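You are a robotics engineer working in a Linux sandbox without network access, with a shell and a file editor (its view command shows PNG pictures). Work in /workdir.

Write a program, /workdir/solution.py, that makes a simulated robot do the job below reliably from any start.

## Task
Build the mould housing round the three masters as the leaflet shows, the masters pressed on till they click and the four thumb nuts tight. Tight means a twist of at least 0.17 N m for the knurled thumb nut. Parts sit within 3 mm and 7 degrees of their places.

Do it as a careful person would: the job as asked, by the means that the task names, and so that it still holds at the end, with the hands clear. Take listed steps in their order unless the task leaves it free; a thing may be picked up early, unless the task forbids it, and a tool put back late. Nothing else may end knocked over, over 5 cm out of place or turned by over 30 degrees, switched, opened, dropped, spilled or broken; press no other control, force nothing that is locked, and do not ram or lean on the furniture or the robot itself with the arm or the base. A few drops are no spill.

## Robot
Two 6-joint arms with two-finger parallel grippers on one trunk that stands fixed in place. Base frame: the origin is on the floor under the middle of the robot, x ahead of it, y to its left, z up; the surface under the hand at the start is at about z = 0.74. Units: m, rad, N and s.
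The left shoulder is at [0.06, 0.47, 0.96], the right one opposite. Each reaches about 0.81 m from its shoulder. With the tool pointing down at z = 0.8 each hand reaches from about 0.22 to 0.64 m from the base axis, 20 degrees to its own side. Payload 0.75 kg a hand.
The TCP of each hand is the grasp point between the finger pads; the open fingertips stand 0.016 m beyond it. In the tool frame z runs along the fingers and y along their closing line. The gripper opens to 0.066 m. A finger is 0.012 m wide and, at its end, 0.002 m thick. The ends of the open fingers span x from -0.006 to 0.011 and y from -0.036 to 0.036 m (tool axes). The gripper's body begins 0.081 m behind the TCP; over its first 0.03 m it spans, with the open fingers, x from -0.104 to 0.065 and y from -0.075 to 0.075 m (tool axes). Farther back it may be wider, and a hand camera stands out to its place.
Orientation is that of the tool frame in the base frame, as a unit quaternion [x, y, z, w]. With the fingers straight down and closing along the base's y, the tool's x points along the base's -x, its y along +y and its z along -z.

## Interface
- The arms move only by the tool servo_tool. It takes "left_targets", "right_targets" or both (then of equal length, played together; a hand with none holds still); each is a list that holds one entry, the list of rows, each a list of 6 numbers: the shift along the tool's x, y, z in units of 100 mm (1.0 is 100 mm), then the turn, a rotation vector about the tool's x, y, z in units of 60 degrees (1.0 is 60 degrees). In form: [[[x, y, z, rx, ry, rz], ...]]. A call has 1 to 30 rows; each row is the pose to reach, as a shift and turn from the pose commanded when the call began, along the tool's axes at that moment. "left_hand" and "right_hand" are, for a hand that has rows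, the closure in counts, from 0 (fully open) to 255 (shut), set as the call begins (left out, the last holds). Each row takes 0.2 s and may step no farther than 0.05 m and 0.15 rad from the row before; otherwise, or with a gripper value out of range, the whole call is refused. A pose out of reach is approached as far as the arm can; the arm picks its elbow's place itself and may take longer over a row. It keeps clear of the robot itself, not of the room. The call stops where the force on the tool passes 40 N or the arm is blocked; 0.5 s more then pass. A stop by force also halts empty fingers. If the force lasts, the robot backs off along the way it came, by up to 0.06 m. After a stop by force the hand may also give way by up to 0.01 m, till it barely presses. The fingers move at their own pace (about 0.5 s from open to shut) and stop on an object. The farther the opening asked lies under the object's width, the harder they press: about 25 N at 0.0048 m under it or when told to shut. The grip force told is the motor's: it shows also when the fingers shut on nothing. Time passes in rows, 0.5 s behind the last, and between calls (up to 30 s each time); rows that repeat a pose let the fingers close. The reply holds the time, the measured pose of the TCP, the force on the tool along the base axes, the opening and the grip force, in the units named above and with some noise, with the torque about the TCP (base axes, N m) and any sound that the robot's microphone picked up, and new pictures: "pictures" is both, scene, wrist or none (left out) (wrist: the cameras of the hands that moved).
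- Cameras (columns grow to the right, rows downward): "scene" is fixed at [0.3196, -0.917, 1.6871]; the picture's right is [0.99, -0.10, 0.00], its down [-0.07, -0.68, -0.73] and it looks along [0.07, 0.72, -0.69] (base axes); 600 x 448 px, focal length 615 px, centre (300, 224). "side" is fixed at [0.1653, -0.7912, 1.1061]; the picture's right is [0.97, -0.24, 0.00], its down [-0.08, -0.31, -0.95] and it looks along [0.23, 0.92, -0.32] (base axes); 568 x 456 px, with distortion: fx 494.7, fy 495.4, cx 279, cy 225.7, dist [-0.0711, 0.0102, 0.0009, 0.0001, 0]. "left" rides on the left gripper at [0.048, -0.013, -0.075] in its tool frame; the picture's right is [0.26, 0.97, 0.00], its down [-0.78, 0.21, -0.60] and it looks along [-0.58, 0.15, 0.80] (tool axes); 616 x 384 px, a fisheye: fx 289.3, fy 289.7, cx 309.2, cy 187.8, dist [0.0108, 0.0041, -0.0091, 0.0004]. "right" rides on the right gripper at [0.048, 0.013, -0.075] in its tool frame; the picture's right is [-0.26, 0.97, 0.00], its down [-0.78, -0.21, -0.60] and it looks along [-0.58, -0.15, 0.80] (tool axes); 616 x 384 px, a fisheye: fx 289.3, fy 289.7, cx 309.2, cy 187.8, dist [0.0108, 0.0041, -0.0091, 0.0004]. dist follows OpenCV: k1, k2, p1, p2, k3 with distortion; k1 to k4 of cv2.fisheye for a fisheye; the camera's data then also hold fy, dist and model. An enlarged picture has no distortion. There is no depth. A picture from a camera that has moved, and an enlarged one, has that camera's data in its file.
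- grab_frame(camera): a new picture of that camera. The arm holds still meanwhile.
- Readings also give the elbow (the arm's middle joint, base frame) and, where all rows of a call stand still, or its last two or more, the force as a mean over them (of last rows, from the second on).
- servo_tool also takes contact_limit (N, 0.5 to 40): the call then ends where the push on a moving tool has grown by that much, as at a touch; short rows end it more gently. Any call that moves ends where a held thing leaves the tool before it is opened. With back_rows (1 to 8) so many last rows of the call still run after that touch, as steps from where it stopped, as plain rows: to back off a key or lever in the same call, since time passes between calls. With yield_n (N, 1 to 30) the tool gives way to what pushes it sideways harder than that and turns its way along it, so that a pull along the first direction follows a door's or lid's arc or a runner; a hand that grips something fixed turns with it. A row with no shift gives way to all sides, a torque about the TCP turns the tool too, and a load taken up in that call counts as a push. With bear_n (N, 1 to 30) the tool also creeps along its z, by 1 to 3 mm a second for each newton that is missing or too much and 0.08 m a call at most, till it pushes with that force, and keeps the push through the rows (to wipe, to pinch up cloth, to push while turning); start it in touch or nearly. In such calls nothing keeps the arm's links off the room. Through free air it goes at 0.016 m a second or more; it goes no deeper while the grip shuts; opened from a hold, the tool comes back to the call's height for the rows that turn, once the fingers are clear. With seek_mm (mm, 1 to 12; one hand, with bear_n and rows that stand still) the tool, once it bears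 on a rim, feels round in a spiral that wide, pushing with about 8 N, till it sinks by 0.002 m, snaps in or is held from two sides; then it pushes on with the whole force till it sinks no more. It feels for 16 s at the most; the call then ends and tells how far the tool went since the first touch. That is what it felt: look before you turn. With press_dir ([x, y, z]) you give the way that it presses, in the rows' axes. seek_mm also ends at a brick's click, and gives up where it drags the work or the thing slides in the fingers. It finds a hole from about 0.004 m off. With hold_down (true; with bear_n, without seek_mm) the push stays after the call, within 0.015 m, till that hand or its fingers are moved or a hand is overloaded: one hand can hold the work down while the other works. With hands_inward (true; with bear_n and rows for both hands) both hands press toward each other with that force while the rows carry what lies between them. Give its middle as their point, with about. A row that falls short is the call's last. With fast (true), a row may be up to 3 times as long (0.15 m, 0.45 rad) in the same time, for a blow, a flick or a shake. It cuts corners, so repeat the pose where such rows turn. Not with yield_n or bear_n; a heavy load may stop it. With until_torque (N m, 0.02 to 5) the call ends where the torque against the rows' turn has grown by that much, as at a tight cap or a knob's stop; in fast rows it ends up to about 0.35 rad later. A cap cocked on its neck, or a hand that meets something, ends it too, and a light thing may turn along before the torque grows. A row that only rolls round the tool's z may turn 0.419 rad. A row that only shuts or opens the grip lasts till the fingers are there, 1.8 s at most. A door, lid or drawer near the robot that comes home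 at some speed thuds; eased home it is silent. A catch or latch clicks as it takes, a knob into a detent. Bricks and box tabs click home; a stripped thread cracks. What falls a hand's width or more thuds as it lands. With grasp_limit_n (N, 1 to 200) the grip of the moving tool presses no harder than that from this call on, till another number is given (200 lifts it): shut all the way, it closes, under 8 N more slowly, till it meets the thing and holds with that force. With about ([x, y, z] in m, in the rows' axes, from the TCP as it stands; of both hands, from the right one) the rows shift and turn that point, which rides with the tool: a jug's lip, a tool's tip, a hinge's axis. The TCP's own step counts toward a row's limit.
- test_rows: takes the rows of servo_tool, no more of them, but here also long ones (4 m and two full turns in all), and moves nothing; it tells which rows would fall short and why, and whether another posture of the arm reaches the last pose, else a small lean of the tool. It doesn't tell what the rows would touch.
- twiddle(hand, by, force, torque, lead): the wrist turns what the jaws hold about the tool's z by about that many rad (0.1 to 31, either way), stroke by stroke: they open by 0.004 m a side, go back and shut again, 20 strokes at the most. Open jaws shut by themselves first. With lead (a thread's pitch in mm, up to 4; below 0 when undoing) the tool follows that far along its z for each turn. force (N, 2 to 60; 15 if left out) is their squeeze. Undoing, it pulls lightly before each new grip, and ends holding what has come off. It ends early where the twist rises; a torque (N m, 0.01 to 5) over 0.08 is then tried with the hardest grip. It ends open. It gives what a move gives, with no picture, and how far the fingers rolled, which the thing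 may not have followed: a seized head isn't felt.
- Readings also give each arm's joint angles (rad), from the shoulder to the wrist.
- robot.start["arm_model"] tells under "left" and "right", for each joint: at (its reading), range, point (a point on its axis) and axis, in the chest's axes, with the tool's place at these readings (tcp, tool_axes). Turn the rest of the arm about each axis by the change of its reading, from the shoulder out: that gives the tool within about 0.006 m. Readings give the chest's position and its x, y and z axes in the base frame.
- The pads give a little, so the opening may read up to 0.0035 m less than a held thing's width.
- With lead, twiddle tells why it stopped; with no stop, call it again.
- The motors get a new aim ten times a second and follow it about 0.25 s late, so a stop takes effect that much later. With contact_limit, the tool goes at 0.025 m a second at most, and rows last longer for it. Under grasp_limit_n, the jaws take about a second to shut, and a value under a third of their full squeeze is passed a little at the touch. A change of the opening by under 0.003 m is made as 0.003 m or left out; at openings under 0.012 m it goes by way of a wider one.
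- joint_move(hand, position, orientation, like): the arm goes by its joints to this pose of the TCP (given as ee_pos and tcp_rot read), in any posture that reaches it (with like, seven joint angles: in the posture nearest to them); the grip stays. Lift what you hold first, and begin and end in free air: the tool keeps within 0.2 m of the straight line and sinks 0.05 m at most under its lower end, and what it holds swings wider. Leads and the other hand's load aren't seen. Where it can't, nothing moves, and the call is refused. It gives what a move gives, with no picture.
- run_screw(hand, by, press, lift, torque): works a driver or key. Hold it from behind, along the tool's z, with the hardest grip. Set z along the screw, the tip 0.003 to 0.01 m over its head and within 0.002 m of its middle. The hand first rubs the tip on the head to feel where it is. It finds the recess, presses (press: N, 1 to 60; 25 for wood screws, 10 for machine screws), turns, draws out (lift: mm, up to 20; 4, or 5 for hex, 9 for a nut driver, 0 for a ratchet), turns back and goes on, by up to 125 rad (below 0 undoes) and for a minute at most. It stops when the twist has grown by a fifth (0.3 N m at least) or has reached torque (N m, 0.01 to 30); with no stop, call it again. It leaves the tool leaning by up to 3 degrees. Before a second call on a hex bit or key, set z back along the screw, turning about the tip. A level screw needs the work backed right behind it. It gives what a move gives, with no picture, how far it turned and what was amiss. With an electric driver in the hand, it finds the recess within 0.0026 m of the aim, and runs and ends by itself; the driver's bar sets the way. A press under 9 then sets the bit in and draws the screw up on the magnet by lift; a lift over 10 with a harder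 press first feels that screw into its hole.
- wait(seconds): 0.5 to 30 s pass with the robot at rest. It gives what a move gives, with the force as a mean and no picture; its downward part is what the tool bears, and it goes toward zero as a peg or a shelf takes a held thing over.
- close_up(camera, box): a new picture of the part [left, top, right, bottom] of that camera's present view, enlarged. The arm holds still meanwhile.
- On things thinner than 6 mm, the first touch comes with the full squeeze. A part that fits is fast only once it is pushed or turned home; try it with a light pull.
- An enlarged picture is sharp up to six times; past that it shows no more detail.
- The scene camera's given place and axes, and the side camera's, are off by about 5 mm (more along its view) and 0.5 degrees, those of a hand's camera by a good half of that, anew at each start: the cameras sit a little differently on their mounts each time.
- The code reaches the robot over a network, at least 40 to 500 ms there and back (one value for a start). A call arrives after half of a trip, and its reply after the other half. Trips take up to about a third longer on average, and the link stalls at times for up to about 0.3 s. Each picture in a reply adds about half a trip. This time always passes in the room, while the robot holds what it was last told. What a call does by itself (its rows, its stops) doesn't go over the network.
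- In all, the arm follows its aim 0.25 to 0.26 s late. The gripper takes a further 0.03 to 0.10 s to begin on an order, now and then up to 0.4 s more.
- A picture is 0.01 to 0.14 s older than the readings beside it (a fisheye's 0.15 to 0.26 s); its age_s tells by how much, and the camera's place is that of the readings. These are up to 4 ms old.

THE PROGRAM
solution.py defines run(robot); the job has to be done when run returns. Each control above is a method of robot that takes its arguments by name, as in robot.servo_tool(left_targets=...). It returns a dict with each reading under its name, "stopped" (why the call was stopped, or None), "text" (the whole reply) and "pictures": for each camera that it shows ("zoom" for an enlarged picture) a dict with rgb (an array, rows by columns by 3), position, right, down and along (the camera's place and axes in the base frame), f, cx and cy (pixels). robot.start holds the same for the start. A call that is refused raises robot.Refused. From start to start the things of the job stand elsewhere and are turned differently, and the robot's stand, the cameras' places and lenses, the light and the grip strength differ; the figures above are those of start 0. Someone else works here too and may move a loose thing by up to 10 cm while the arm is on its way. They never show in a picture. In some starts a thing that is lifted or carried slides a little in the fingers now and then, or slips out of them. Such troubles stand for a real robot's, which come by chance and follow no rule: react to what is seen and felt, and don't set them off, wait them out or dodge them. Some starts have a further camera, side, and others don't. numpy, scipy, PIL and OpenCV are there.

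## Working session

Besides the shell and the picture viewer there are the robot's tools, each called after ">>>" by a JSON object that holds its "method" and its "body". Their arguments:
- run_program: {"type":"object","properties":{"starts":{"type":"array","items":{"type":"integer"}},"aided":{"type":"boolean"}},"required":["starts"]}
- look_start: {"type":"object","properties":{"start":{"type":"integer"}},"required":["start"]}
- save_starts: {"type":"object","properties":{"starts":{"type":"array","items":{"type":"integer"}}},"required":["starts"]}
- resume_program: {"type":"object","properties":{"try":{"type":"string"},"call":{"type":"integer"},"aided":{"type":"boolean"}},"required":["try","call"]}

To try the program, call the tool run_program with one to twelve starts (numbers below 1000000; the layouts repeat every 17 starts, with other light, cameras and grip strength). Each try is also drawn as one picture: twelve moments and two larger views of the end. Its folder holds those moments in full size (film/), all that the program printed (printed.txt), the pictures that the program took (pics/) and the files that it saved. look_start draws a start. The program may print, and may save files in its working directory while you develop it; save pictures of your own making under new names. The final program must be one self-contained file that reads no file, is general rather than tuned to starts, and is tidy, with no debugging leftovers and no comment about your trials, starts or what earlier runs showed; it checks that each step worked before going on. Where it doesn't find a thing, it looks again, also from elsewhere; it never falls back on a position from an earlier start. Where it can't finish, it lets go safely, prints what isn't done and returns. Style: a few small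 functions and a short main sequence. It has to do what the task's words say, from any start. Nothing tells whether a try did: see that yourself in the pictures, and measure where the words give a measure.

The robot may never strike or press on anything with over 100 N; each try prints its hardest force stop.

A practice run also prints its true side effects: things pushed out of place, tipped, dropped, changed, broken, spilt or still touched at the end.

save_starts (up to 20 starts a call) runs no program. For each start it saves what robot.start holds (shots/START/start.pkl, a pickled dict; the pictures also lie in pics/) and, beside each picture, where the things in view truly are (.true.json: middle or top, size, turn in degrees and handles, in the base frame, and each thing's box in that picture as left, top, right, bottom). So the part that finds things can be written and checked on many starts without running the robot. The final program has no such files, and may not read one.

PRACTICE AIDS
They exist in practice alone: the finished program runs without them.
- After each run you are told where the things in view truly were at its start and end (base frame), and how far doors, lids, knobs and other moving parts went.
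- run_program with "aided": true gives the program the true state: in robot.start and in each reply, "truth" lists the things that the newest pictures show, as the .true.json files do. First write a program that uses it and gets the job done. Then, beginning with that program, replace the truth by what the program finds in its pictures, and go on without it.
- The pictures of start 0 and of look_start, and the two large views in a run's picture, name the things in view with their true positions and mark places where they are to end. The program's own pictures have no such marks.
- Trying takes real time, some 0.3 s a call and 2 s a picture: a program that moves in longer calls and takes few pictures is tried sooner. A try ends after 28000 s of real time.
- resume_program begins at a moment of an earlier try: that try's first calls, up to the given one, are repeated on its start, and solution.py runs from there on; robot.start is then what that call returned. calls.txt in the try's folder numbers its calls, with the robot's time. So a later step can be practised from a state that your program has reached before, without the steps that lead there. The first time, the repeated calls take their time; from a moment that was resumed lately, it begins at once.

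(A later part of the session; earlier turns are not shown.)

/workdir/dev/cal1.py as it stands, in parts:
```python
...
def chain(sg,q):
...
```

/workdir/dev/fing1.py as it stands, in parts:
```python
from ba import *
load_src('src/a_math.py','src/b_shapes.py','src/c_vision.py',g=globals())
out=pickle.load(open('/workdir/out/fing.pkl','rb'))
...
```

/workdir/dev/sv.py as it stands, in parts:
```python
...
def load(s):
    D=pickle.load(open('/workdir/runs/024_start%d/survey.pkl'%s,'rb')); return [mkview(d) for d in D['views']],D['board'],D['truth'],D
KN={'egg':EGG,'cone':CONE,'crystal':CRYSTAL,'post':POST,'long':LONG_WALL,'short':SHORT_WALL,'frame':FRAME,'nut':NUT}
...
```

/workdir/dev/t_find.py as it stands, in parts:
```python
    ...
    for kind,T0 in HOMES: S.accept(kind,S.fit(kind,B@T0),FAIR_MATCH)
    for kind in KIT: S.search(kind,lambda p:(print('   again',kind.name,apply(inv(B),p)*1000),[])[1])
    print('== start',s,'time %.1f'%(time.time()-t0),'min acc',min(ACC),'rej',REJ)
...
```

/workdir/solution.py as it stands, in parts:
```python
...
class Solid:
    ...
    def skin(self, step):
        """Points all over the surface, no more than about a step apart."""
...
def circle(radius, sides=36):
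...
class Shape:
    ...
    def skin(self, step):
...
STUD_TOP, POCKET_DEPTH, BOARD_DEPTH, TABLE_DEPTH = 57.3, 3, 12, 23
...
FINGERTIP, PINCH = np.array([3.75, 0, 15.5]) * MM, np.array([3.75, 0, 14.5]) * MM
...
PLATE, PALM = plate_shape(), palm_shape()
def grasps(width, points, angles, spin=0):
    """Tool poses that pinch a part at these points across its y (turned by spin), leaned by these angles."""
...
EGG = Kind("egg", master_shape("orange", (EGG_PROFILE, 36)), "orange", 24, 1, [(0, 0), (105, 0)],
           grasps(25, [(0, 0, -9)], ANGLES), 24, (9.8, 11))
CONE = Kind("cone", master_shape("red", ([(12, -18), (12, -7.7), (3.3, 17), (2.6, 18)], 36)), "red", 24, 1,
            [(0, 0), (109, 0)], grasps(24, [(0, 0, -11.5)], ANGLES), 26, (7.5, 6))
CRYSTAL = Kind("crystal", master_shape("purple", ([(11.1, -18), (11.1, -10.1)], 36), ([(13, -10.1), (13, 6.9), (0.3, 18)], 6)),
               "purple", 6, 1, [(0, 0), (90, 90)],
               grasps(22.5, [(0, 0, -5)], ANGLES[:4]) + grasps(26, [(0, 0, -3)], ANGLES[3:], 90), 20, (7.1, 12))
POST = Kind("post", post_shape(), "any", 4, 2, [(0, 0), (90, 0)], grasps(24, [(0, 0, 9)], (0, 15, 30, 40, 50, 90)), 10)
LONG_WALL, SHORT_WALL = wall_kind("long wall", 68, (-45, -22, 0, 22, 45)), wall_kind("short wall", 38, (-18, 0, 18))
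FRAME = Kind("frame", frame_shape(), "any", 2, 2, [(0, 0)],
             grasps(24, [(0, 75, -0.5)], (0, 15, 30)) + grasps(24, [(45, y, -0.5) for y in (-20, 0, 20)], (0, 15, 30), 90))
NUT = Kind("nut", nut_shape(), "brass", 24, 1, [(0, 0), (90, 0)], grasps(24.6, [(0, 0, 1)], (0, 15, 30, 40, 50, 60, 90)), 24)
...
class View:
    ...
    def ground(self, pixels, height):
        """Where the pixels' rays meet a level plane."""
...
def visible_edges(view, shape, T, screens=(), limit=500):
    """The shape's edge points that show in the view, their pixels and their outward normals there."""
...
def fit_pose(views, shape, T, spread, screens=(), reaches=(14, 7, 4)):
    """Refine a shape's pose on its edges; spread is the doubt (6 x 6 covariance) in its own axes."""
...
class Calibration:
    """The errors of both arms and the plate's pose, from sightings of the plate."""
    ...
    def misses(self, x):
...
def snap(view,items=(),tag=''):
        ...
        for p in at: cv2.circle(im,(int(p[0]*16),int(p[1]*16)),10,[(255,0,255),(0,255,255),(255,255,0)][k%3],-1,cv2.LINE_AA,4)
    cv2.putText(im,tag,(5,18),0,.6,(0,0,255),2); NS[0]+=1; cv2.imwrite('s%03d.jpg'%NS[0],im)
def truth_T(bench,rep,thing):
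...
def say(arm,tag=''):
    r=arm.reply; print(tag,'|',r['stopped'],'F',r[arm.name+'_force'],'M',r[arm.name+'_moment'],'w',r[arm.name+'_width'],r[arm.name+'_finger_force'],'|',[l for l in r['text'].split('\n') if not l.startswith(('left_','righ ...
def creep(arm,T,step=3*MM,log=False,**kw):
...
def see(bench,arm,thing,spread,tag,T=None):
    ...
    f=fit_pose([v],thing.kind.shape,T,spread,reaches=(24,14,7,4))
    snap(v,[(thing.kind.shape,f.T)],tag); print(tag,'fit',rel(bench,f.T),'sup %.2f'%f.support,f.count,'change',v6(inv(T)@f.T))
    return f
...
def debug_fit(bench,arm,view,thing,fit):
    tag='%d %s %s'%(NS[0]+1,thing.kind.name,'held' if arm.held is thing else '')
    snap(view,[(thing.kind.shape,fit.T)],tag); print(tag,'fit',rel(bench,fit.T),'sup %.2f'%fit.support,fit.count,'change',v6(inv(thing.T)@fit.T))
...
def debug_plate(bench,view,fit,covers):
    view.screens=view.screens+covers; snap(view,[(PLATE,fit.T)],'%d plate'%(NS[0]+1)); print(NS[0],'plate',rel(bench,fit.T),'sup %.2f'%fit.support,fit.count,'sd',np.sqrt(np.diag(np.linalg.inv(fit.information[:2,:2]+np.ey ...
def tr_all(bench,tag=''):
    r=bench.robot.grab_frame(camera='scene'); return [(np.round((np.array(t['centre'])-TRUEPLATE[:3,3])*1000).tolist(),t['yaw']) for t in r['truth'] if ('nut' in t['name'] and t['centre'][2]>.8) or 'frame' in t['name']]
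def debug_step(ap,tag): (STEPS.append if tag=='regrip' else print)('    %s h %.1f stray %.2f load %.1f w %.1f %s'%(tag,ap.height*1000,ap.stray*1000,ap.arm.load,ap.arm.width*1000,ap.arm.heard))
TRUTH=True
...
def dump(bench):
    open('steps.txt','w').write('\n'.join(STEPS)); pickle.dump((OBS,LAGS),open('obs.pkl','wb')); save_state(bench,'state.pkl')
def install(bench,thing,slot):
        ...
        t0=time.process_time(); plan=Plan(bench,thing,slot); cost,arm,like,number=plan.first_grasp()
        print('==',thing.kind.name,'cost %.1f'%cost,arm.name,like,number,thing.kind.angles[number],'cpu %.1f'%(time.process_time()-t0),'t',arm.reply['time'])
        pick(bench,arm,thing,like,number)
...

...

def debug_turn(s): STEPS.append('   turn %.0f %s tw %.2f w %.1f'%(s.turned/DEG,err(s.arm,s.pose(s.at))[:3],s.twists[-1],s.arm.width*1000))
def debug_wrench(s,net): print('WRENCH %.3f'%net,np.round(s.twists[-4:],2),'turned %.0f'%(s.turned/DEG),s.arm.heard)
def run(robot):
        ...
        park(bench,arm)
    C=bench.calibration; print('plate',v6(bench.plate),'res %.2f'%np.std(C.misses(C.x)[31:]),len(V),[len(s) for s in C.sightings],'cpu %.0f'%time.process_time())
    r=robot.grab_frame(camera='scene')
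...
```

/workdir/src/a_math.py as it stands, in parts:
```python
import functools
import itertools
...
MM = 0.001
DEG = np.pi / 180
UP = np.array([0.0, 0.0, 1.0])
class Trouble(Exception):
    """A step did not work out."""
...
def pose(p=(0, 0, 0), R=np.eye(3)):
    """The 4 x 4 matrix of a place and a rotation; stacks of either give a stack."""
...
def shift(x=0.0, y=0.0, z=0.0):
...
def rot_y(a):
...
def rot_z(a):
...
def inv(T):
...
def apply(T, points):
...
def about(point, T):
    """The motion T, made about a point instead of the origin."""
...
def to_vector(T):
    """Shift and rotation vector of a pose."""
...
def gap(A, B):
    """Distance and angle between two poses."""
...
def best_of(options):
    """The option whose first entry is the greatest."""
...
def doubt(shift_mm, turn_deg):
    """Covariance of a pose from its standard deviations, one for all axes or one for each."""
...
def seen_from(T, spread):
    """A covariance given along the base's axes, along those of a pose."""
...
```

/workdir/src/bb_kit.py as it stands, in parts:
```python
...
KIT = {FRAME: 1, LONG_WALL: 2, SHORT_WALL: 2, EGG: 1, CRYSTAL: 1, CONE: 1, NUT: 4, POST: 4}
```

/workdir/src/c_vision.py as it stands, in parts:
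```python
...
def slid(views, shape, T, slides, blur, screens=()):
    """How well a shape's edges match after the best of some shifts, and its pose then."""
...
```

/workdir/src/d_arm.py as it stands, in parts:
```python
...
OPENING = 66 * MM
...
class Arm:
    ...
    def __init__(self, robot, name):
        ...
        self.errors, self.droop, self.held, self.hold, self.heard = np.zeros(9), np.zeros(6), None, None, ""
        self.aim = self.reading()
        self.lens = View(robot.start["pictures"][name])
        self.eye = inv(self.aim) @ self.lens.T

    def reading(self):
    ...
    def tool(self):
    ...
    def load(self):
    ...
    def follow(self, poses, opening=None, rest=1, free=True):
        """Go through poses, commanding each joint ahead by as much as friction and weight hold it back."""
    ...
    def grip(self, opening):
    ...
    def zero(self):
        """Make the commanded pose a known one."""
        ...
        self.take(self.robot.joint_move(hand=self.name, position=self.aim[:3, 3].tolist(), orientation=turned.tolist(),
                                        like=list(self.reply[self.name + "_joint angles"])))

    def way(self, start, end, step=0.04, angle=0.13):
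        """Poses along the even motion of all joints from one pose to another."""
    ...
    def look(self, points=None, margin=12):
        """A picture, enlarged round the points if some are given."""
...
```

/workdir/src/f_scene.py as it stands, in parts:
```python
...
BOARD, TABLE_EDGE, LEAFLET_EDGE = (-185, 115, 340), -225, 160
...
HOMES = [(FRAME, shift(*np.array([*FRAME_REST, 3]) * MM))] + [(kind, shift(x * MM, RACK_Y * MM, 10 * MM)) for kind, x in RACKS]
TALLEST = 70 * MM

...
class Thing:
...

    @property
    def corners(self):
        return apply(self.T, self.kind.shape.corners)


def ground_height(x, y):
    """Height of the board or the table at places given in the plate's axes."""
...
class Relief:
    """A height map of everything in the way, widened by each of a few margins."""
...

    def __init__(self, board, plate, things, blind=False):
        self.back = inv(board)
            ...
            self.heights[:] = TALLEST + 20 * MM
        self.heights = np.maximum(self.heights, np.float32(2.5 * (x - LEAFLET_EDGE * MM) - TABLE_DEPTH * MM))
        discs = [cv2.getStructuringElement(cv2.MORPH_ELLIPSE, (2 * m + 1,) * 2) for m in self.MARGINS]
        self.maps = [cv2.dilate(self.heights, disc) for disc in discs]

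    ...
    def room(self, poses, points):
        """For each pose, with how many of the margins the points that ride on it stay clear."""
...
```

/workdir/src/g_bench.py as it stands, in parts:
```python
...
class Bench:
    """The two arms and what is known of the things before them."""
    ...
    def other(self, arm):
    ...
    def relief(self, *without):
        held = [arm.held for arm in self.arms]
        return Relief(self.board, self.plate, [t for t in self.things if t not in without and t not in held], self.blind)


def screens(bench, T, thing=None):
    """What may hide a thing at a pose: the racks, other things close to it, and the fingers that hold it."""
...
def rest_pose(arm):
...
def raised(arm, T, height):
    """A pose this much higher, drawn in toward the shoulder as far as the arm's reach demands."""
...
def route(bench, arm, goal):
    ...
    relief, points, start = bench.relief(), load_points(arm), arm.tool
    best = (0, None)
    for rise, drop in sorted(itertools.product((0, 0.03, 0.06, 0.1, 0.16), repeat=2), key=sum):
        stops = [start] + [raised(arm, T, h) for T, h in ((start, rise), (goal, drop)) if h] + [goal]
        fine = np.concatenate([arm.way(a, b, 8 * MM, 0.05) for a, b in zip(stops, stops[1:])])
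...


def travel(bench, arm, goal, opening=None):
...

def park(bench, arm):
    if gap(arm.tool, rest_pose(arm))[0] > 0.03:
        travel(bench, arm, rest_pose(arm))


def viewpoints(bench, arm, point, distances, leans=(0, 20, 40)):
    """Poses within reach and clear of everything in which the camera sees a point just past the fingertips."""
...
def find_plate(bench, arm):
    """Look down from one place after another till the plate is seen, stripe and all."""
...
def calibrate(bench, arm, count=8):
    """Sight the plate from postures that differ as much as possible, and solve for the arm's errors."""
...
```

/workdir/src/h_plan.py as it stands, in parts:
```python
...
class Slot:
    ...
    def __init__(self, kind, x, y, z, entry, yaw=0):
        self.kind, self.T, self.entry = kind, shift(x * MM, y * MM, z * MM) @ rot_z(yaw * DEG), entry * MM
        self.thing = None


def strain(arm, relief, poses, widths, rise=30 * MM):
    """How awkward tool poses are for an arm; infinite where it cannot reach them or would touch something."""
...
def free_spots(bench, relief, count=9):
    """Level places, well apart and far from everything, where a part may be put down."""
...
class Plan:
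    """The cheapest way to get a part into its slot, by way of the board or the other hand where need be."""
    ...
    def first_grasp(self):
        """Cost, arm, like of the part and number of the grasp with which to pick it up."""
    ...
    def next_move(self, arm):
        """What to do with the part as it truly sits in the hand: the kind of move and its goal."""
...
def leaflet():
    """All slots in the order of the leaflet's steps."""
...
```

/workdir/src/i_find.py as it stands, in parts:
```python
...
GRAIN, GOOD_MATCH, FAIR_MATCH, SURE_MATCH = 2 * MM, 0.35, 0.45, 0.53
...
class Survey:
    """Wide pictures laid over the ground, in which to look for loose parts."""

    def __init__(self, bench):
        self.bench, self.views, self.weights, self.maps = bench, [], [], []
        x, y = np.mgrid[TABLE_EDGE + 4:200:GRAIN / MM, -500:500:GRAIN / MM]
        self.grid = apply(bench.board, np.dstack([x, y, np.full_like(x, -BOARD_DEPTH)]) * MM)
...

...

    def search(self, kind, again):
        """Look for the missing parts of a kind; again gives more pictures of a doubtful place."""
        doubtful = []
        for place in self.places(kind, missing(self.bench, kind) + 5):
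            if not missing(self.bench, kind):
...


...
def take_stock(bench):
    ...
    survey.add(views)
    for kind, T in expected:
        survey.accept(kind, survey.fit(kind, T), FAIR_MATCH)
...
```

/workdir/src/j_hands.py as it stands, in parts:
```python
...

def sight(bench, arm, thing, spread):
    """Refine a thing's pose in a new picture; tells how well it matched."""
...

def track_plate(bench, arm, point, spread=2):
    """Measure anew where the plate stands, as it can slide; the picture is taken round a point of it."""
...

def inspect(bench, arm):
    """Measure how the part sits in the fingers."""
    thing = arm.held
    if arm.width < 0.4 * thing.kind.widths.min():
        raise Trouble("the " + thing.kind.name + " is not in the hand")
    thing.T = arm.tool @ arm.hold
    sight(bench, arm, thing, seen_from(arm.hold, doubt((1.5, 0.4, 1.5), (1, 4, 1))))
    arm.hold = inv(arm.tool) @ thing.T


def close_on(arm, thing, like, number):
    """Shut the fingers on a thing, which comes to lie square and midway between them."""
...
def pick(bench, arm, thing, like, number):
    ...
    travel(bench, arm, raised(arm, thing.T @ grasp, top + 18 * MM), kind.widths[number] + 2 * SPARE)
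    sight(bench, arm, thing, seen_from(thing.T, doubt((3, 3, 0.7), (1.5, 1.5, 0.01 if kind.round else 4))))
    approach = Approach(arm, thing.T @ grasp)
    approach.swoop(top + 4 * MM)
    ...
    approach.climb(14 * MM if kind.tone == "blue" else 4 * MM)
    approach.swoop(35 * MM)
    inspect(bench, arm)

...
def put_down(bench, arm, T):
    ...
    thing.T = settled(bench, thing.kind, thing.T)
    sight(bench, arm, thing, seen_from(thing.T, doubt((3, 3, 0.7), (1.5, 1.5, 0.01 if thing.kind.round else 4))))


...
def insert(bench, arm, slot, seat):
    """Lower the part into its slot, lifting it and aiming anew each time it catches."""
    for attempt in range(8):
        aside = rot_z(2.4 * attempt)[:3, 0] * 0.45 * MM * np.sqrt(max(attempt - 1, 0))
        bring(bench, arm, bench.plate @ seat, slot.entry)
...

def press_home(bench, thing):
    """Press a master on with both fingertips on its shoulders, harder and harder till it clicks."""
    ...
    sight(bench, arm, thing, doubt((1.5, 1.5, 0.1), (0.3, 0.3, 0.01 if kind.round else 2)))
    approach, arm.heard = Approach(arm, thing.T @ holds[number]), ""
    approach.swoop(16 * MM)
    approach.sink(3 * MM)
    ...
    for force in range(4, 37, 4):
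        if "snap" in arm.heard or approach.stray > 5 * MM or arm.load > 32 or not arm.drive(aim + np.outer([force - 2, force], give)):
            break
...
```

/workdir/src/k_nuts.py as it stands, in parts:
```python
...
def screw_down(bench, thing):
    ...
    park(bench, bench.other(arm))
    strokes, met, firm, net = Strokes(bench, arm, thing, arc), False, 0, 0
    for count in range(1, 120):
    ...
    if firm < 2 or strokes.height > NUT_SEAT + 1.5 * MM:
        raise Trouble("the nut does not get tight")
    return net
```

```bash
cd /workdir && python3 - <<'E'
import sys; sys.path.insert(0,'dev'); from ed import *
f='src/i_find.py'
sub(f,'TABLE_EDGE + 4:200:GRAIN','TABLE_EDGE + 4:LEAFLET_EDGE + 15:GRAIN')
sub(f,'''    def search(self, kind, again):
        """Look for the missing parts of a kind; again gives more pictures of a doubtful place."""
        doubtful = []
        for place in self.places(kind, missing(self.bench, kind) + 5):''','''    def search(self, kind, hints, again):
        """Look for the missing parts of a kind; again gives more pictures of a doubtful place."""
        doubtful = []
        for place in itertools.chain(self.places(kind, missing(self.bench, kind) + 5), hints):''')
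cut(f,'    for kind, T in expected:',None,'''    gone = [(kind, T) for kind, T in expected if not survey.accept(kind, survey.fit(kind, T), FAIR_MATCH)]
    for kind in KIT:
        survey.search(kind, [T[:3, 3] for other, T in gone if other is kind], functools.partial(look_round, bench))
    debug_stock(bench, survey)
''')
sub('dev/t_find.py','S.search(kind,lambda','S.search(kind,[],lambda')

f='src/f_scene.py'
sub(f,'''        self.heights = np.maximum(self.heights, np.float32(2.5 * (x - LEAFLET_EDGE * MM) - TABLE_DEPTH * MM))
''','''        self.heights = np.maximum(self.heights, np.float32(2.5 * (x - np.interp(y, *leaflet_edge)) - TABLE_DEPTH * MM))
''')
sub(f,'def __init__(self, board, plate, things, blind=False):','def __init__(self, board, plate, things, leaflet_edge, blind):')
f='src/g_bench.py'
sub(f,'''        return Relief(self.board, self.plate, [t for t in self.things if t not in without and t not in held], self.blind)
''','''        things = [thing for thing in self.things if thing not in without and thing not in held]
        return Relief(self.board, self.plate, things, self.leaflet_edge(), self.blind)

    def leaflet_edge(self):
        """How far the hands may go toward the leaflet, all along the board: farther where a part lies out there."""
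        y = np.arange(-0.6, 0.6, 0.01)
        edge = np.full_like(y, LEAFLET_EDGE * MM)
        for thing in self.things:
            x, middle = apply(inv(self.board), thing.T[:3, 3])[:2]
            edge = np.maximum(edge, min(x + 0.035, 0.21) - 0.4 * np.maximum(abs(y - middle) - 0.03, 0))
        return y, edge
''')
sub(f,'''    best = (0, None)
    for rise, drop in sorted(itertools.product((0, 0.03, 0.06, 0.1, 0.16), repeat=2), key=sum):
''','''    best, far = (0, None), np.hypot(*(goal - start)[:2, 3]) > 0.04
    least = [max(bench.board[2, 3] + LOOSE_TOP - apply(T, points)[:, 2].min(), 0) * far for T in (start, goal)]
    for rise, drop in np.add(sorted(itertools.product((0, 0.03, 0.06, 0.1, 0.16), repeat=2), key=sum), least):
''')
sub('src/f_scene.py','TALLEST = 70 * MM','TALLEST, LOOSE_TOP = 70 * MM, 48 * MM')
sub(f,'''def park(bench, arm):
    if gap(arm.tool, rest_pose(arm))[0] > 0.03:
        travel(bench, arm, rest_pose(arm))
''','''def park(bench, arm):
    if gap(arm.tool, rest_pose(arm))[0] > 0.03:
        travel(bench, arm, rest_pose(arm))
    if arm.adrift:
        arm.zero()
''')
f='src/d_arm.py'
sub(f,"        self.aim = self.reading()\n        self.lens","        self.aim, self.adrift = self.reading(), True\n        self.lens")
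sub(f,'''                self.aim = self.reading()
                return False''','''                self.aim, self.adrift = self.reading(), True
                return False''')
sub(f,'''like=list(self.reply[self.name + "_joint angles"])))
''','''like=list(self.reply[self.name + "_joint angles"])))
        self.adrift = False
''')

f='src/h_plan.py'
sub(f,"        self.thing = None\n","        self.thing, self.done = None, False\n")
f='src/j_hands.py'
cut(f,'def sight(','def track_plate','''def sight(bench, arm, thing, spread, turns=(np.eye(4),)):
    """Refine a thing's pose in a new picture, searching a little wider if need be; tells whether it matched."""
    view, shape, covers = arm.look(thing.corners, 25), thing.kind.shape, screens(bench, thing.T, thing)
    fit = fit_pose([view], shape, thing.T, spread, covers, (24, 14, 7, 4))
    if fit.support < FAIR_MATCH:
        slides = np.mgrid[-8:9, -8:9, 0:1].reshape(3, -1).T * 0.4 * np.sqrt(spread[:3, :3].trace() / 2)
        starts = [slid([view], shape, thing.T @ T, slides, 4, covers)[1] for T in turns]
        fits = [fit_pose([view], shape, T, spread, covers, (14, 7, 4)) for T in starts]
        fit = best_of([(fit.support + 0.05, fit)] + [(other.support, other) for other in fits])[1]
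    debug_fit(bench, arm, view, thing, fit)
    if fit.support > GOOD_MATCH:
        thing.T = fit.T
    return fit.support > GOOD_MATCH


def sight_lying(bench, arm, thing):
    """Refine the pose of a thing that lies on the ground."""
    tilt = 1.5 if gap(settled(bench, thing.kind, thing.T), thing.T)[1] < 2 * DEG else 5
    turns = inv(thing.T) @ about(thing.T[:3, 3], rot_z(np.array([0, -15, 15, -30, 30]) * DEG)) @ thing.T
    if not sight(bench, arm, thing, seen_from(thing.T, doubt((3, 3, tilt / 2), (tilt, tilt, 5))), turns):
        raise Trouble("the " + thing.kind.name + " is not where it was")


''')
cut(f,'def inspect(','def close_on','''def inspect(bench, arm):
    """Measure how the part sits in the fingers."""
    thing = arm.held
    thing.T = arm.tool @ arm.hold
    turns = inv(arm.hold) @ about(PINCH, rot_y(np.array([0, -10, 10, -20, 20, -32, 32]) * DEG)) @ arm.hold
    if not arm.holding or not sight(bench, arm, thing, seen_from(arm.hold, doubt((1.5, 0.4, 1.5), (1, 4, 1))), turns):
        raise Trouble("the " + thing.kind.name + " is not seen in the hand")
    arm.hold = inv(arm.tool) @ thing.T


''')
sub('src/d_arm.py','''    @property
    def fingers''','''    @property
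    def holding(self):
        return self.held is not None and self.width > 0.35 * self.held.kind.widths.min()

    @property
    def fingers''')
sub(f,'''    sight(bench, arm, thing, seen_from(thing.T, doubt((3, 3, 0.7), (1.5, 1.5, 0.01 if kind.round else 4))))
    approach = Approach(arm, thing.T @ grasp)''','''    sight_lying(bench, arm, thing)
    like = gap(thing.T @ kind.likes, arm.tool @ inv(kind.grasps[number]))[1].argmin()
    approach = Approach(arm, thing.T @ kind.likes[like] @ kind.grasps[number])''')
sub(f,'''    sight(bench, arm, thing, seen_from(thing.T, doubt((3, 3, 0.7), (1.5, 1.5, 0.01 if thing.kind.round else 4))))
''','''    sight_lying(bench, arm, thing)
''')
sub(f,'''    approach, arm.heard = Approach(arm, thing.T @ holds[number]), ""
''','''    approach = Approach(arm, thing.T @ holds[number])
''')
sub(f,'''    approach.swoop(35 * MM)
    return "snap" in arm.heard''','''    approach.swoop(35 * MM)''')
sub(f,'if "snap" in arm.heard or approach.stray','if clicked(bench) or approach.stray')
sub(f,'def press_home(','''def clicked(bench):
    return any(sound in arm.heard for arm in bench.arms for sound in ("snap", "click"))


def press_home(''')
sub(f,'''    for attempt in range(8):
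        aside''','''    for other in bench.arms:
        other.heard = ""
    for attempt in range(8):
        aside''')
sub('src/k_nuts.py','''        raise Trouble("the nut does not get tight")
    return net''','''        raise Trouble("the nut does not get tight")''')
sub('src/k_nuts.py','strokes, met, firm, net = Strokes(bench, arm, thing, arc), False, 0, 0','strokes, met, firm = Strokes(bench, arm, thing, arc), False, 0')
open('src/m_main.py','w').write('''

# ---------------------------------------------------------------- the job

def get_ready(bench):
    """Find the base plate, calibrate both arms on it and find all the parts."""
    left, right = bench.arms
    park(bench, right)
    bench.calibration = Calibration(bench.arms, find_plate(bench, left))
    bench.board = bench.plate = bench.calibration.plate
    for arm in bench.arms:
        park(bench, bench.other(arm))
        calibrate(bench, arm)
    take_stock(bench)


def loose(bench, kind):
    return [thing for thing in bench.things if thing.kind is kind and thing.slot is None]


def fit_between_posts(bench, slot):
    """Set a wall's slot midway between its two posts as they truly stand."""
    posts = apply(inv(bench.plate), [thing.T[:3, 3] for thing in bench.things if thing.kind is POST])
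    ends = apply(slot.T, np.outer((1, -1), (0, slot.kind.half[1], 0)))
    a, b = posts[np.linalg.norm(posts - ends[:, None], axis=2).argmin(1)]
    slot.T = shift(*(a + b)[:2] / 2, slot.T[2, 3]) @ rot_z(np.arctan2(*(a - b)[1::-1]) - np.pi / 2)


def carry(bench, thing, slot):
    """Take a part into its slot, gripping it anew on the way as often as it takes; gives the hand that holds it."""
    for _ in range(5):
        plan = Plan(bench, thing, slot)
        cost, arm, like, number = plan.first_grasp()
        debug_plan(thing, cost, arm, number)
        if cost == np.inf:
            break
        pick(bench, arm, thing, like, number)
        move, goal = plan.next_move(arm)
        if move == "pass":
            arm = hand_over(bench, arm, *goal)
            move, goal = plan.next_move(arm)
        debug_move(arm, move, goal, number)
        if move == "seat":
            insert(bench, arm, slot, goal)
            return arm
        put_down(bench, arm, goal)
    raise Trouble("no way is found to take the " + thing.kind.name + " to its place")


def sits(bench, thing, slot):
    """Whether a part is in a slot, to judge by its last sighting."""
    distance, angle = gap(thing.T @ thing.kind.likes, bench.plate @ slot.T)
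    return distance[0] < 3.5 * MM + 3 * MM * (thing.kind is NUT) and angle.min() < 10 * DEG


def seat(bench, slot):
    """Put a part into its slot, let it go and see that it stays."""
    if slot.kind.tone == "blue":
        fit_between_posts(bench, slot)
    things = loose(bench, slot.kind)
    thing = next((thing for thing in things if sits(bench, thing, slot)), None)
    if not things:
        raise Trouble("no " + slot.kind.name + " is found")
    if thing is None:
        thing = things[0] if len(things) == 1 else min(things, key=lambda thing: Plan(bench, thing, slot).first_grasp()[0])
        arm = carry(bench, thing, slot)
        let_go(bench, arm)
        seats = bench.plate @ slot.T @ thing.kind.likes
        thing.T = seats[gap(seats, thing.T)[1].argmin()]
        if not sight(bench, arm, thing, doubt((1.2, 1.2, 0.2), (0.3, 0.3, 2))) or not sits(bench, thing, slot):
            raise Trouble("the " + slot.kind.name + " is not seen in its place")
    slot.thing, thing.slot = thing, slot


def fill(bench, slot):
    """One line of the leaflet: the part in its place and, if it is to be, pressed on or screwed tight."""
    if slot.thing is None:
        seat(bench, slot)
    if slot.kind.shoulder and not clicked(bench):
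        press_home(bench, slot.thing)
        if not clicked(bench):
            raise Trouble("the " + slot.kind.name + " does not click")
    if slot.kind is NUT:
        screw_down(bench, slot.thing)
    slot.done = True


def set_aside(bench, arm):
    """Lay what a hand still holds on the nearest free place that it can reach."""
    thing = arm.held
    Approach(arm, arm.tool).climb(25 * MM)
    relief, level = bench.relief(thing), settled(bench, thing.kind, arm.tool @ arm.hold)
    level = pose((0, 0, level[2, 3] - apply(level, thing.kind.shape.corners)[:, 2].min()), level[:3, :3])
    poses = (free_spots(bench, relief)[:, None] @ rot_z(np.arange(24) * 15 * DEG) @ level).reshape(-1, 4, 4)
    costs = strain(arm, relief, poses @ inv(arm.hold), arm.width) + 9 * (relief.room(shift(z=MM) @ poses, thing.kind.shape.skin(4 * MM)) < 3)
    put_down(bench, arm, poses[costs.argmin()])


def free_hands(bench):
    """Let go of everything safely and take both hands out of the way."""
    for arm in bench.arms:
        if arm.holding:
            with contextlib.suppress(Trouble):
                set_aside(bench, arm)
        arm.held = None
        if gap(arm.tool, rest_pose(arm))[0] > 0.03:
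            arm.grip(min(arm.width + 14 * MM, OPENING))
            arm.follow(arm.way(arm.tool, raised(arm, arm.tool, 0.06), 10 * MM), free=False)
    for arm in sorted(bench.arms, key=lambda arm: -arm.tool[2, 3]):
        park(bench, arm)


def persist(bench, step, *arguments, tries=5):
    """Do a step; after a mishap free the hands, look at everything anew and try again."""
    for attempt in range(tries):
        try:
            if attempt:
                free_hands(bench)
            if attempt and not bench.blind:
                take_stock(bench)
            return step(bench, *arguments)
        except (Trouble, bench.robot.Refused) as trouble:
            print("Mishap:", trouble)
            debug_trouble(bench)
    raise Trouble("too many mishaps")


def run(robot):
    bench, slots = Bench(robot), leaflet()
    try:
        persist(bench, get_ready, tries=3)
        for slot in slots:
            persist(bench, fill, slot)
    except Trouble:
        print("Not done:", ", ".join(slot.kind.name for slot in slots if not slot.done))
    with contextlib.suppress(Trouble):
        persist(bench, free_hands, tries=2)
''')
sub('src/a_math.py','import functools','import contextlib\nimport functools')
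E
cat > exp/lib.py <<'E'


import pickle, time, os, traceback
np.set_printoptions(precision=1,suppress=True,linewidth=200)
KINDS={'egg':EGG,'cone':CONE,'crystal':CRYSTAL,'post':POST,'long':LONG_WALL,'short':SHORT_WALL,'frame':FRAME,'nut':NUT}
def v6(T): return to_vector(T)*([1000]*3+[1/DEG]*3)
class Counted:
    def __init__(s,robot,n=0): s.r,s.n,s.start,s.Refused=robot,n,robot.start,robot.Refused; s.t=robot.start['time']; s.truth=None
    def __getattr__(s,k):
        f=getattr(s.r,k)
        def g(**kw):
            s.n+=1; r=f(**kw); s.t=r.get('time',s.t)
            if r.get('stopped'): log('   STOP',k,r['stopped'],[l for l in r['text'].split('\n') if not l.startswith(('left_','right_','chest','time','left joints','right joints'))])
            for l in r['text'].split('\n'):
                if l.startswith('heard'): log('   ',l)
            return r
        return g
ROB=[None]; LOG=open('log.txt','w',buffering=1)
def log(*a): print('[%d %.0f]'%(ROB[0].n,ROB[0].t),*a,file=LOG)
def save_state(bench,slots,f):
    pickle.dump(dict(n=bench.robot.n,plate=bench.plate,droop=[a.droop for a in bench.arms],cal=(bench.calibration.x,bench.calibration.eyes,bench.calibration.sightings),arms=[(a.errors,a.eye,a.aim,a.hold,bench.things.index(a.held) if a.held else None) for a in bench.arms],
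      things=[(t.kind.name,t.T,None if t.slot is None else slots.index(t.slot)) for t in bench.things],slots=[(s.T,s.done) for s in slots],pics={k:v for k,v in bench.robot.start['pictures'].items() if k in('left','right')}),open(f,'wb'))
def load_state(robot,f):
    S=pickle.load(open(f,'rb')); robot.start['pictures']=S['pics']; robot.n=S.get('n',0); b=Bench(robot); b.blind=False; slots=leaflet()
    b.calibration=Calibration(b.arms,np.eye(4)); b.calibration.x,b.calibration.eyes,b.calibration.sightings=S['cal']
    b.board=b.calibration.plate; b.plate=S.get('plate',b.board)
    for s,(T,d) in zip(slots,S.get('slots',[])): s.T,s.done=T,d
    for a,d in zip(b.arms,S.get('droop',[])): a.droop=d
    for n,T,sl in S['things']:
        t=Thing([k for k in KINDS.values() if k.name==n][0],T); b.things.append(t)
        if sl is not None: t.slot=slots[sl]; slots[sl].thing=t
    for a,(e,eye,aim,hold,k) in zip(b.arms,S['arms']): a.errors,a.eye,a.aim,a.hold=e,eye,aim,hold; a.held=None if k is None else b.things[k]; a.adrift=False
    return b,slots
NS=[0]
def snap(view,items=(),tag=''):
    im=view.rgb[...,::-1].copy()
    for k,(shape,T) in enumerate(items):
        e,at,n=visible_edges(view,shape,T,[x for x in items if x[1] is not T],limit=1500)
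        for p in at: cv2.circle(im,(int(p[0]*16),int(p[1]*16)),10,[(255,0,255),(0,255,255),(255,255,0)][k%3],-1,cv2.LINE_AA,4)
    cv2.putText(im,tag,(5,18),0,.6,(0,0,255),2); NS[0]+=1; cv2.imwrite('s%03d.jpg'%NS[0],im)
def rel(bench,T):
    R=inv(bench.board)@T; return np.r_[R[:3,3]*1000,np.arccos(np.clip(R[2,2],-1,1))/DEG,np.arctan2(*(R[1::-1,2] if abs(R[2,2])<.9 else R[1::-1,0]))/DEG]
def err(arm,T): return np.r_[(arm.tool[:3,3]-T[:3,3])*1000,v6(arm.tool@inv(T))[3:]]
def truth(bench,thing):
    tr=bench.robot.grab_frame(camera='scene').get('truth') or []
    key=[n for n,v in KINDS.items() if v is thing.kind][0]; c=[t for t in tr if key in t['name']]
    if not c: return None
    P=np.round((bench.board[:3,3]-(.47,.04,.763))/.05)*.05+(.47,.04,.763)
    t=min(c,key=lambda t:np.linalg.norm(t['centre']-P-rel(bench,thing.T)[:3]*MM))
    return np.r_[(t['centre']-P)*1000,t['tilt'],t['yaw']]
OBS=[]
def keep(view): return {k:v for k,v in vars(view).items() if k not in('screens','slopes')}
def debug_fit(bench,arm,view,thing,fit):
    tag='%d %s %s'%(NS[0]+1,thing.kind.name,'held' if arm.held is thing else '')
    snap(view,[(thing.kind.shape,fit.T)],tag); log('  ',tag,'fit',rel(bench,fit.T),'sup %.2f'%fit.support,fit.count,'change',v6(inv(thing.T)@fit.T))
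    pickle.dump(dict(kind=thing.kind.name,T=fit.T,T0=thing.T,held=arm.held is thing,view=keep(view),width=arm.width,tool=arm.tool,plate=bench.plate,things=[(t.kind.name,t.T) for t in bench.things if t is not thing],board=bench.board),open('o%03d.pkl'%NS[0],'wb'))
def debug_plate(bench,view,fit,covers):
    view.screens=view.screens+covers; snap(view,[(PLATE,fit.T)],'%d plate'%(NS[0]+1)); log('  ',NS[0],'plate',rel(bench,fit.T),'sup %.2f'%fit.support,fit.count)
def debug_step(ap,tag): (steplog if tag=='regrip' else log)('    %s h %.1f stray %.2f load %.1f w %.1f'%(tag,ap.height*1000,ap.stray*1000,ap.arm.load,ap.arm.width*1000))
STEPS=open('steps.txt','w',buffering=1)
def steplog(s): print('[%d]'%ROB[0].n,s,file=STEPS)
_step=Approach.step
def step(self,rise,gain=.6):
    _step(self,rise,gain); a=self.arm; steplog('%s dz %.1f h %.1f miss %s rot %s load %.1f w %.1f'%(a.name[0],rise*1000,self.height*1000,(apply(a.tool,self.focus)-apply(self.goal,self.focus))[:2]*1000,v6(a.tool@inv(self.goal))[3:],a.load,a.width*1000))
Approach.step=step
def debug_turn(s): steplog('   turn %.0f %s tw %.2f w %.1f'%(s.turned/DEG,err(s.arm,s.pose(s.at))[:3],s.twists[-1],s.arm.width*1000))
def debug_wrench(s,net): log('   WRENCH %.3f'%net,' '.join('%.2f'%t for t in s.twists[-4:]),'turned %.0f'%(s.turned/DEG),s.arm.name,len(s.arc),'lean %.0f'%(np.arccos(-s.arc[0,2,2])/DEG))
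def debug_stock(bench,survey):
    log('STOCK',len(survey.views),'views; missing',[(k.name,missing(bench,k)) for k in KIT if missing(bench,k)],'cpu %.0f'%time.process_time())
    log('   '+'; '.join('%s %s'%(t.kind.name,rel(bench,t.T).round().astype(int).tolist()) for t in bench.things if t.slot is None))
    pickle.dump(dict(views=[keep(w)|dict(tool=w.screens[0][1]) for w in survey.views],board=bench.board,plate=bench.plate,things=[(t.kind.name,t.T,t.slot is not None) for t in bench.things]),open('survey%d.pkl'%bench.robot.n,'wb'))
def debug_plan(thing,cost,arm,number): log(' plan',thing.kind.name,'cost %.1f'%cost,arm.name,'angle',thing.kind.angles[number],'cpu %.0f'%time.process_time())
def debug_move(arm,move,goal,number): log('  ',move,arm.name,'lean %.0f'%(np.arccos(np.clip(-(goal@inv(arm.hold))[2,2],-1,1))/DEG),v6(goal)[:3])
def debug_trouble(bench):
    log('TROUBLE',' < '.join('%s:%d'%(f.name,f.lineno) for f in traceback.extract_tb(sys.exc_info()[2])[::-1]),sys.exc_info()[1]); TROUBLES.append(1)
    if len(TROUBLES)>MAXTROUBLE: raise SystemError('enough')
import sys
TROUBLES=[]; MAXTROUBLE=8; RESUME=None; LAST=99
def run(robot):
    robot=ROB[0]=Counted(robot)
    try:
        if RESUME: bench,slots=load_state(robot,'/workdir/runs/'+RESUME)
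        else:
            bench,slots=Bench(robot),leaflet(); persist(bench,get_ready,tries=3); C=bench.calibration; log('plate',v6(bench.plate),'res %.2f'%np.std(C.misses(C.x)[31:]))
        for k,slot in enumerate(slots):
            if k>LAST: break
            if slot.done: continue
            save_state(bench,slots,'state%d.pkl'%k); log('=== slot',k,slot.kind.name)
            persist(bench,fill,slot)
        save_state(bench,slots,'state%d.pkl'%(k+(k<=LAST)))
        persist(bench,free_hands,tries=2); log('DONE'); print('DONE')
    except (Trouble,SystemError) as e: log('GAVE UP',e); print('GAVE UP at',k)
    print('calls',robot.n,'time %.0f'%robot.t,'cpu %.0f'%time.process_time())
E
cat > mk.sh <<'E'
#!/bin/bash
# ./mk.sh ["python statements appended"]
cd /workdir; cat src/[a-p]*.py exp/lib.py > solution.py; echo "$1" >> solution.py; python3 -m py_compile solution.py && echo built
E
mkdir -p exp/old; mv exp/e*.py exp/h*.py exp/arm0.py exp/collect.py exp/dyn.py exp/parts.py exp/old/; ./mk.sh "LAST=2"; python3 -m pyflakes solution.py 2>&1 | head
```

```text
built
python3.13: No module named pyflakes
```

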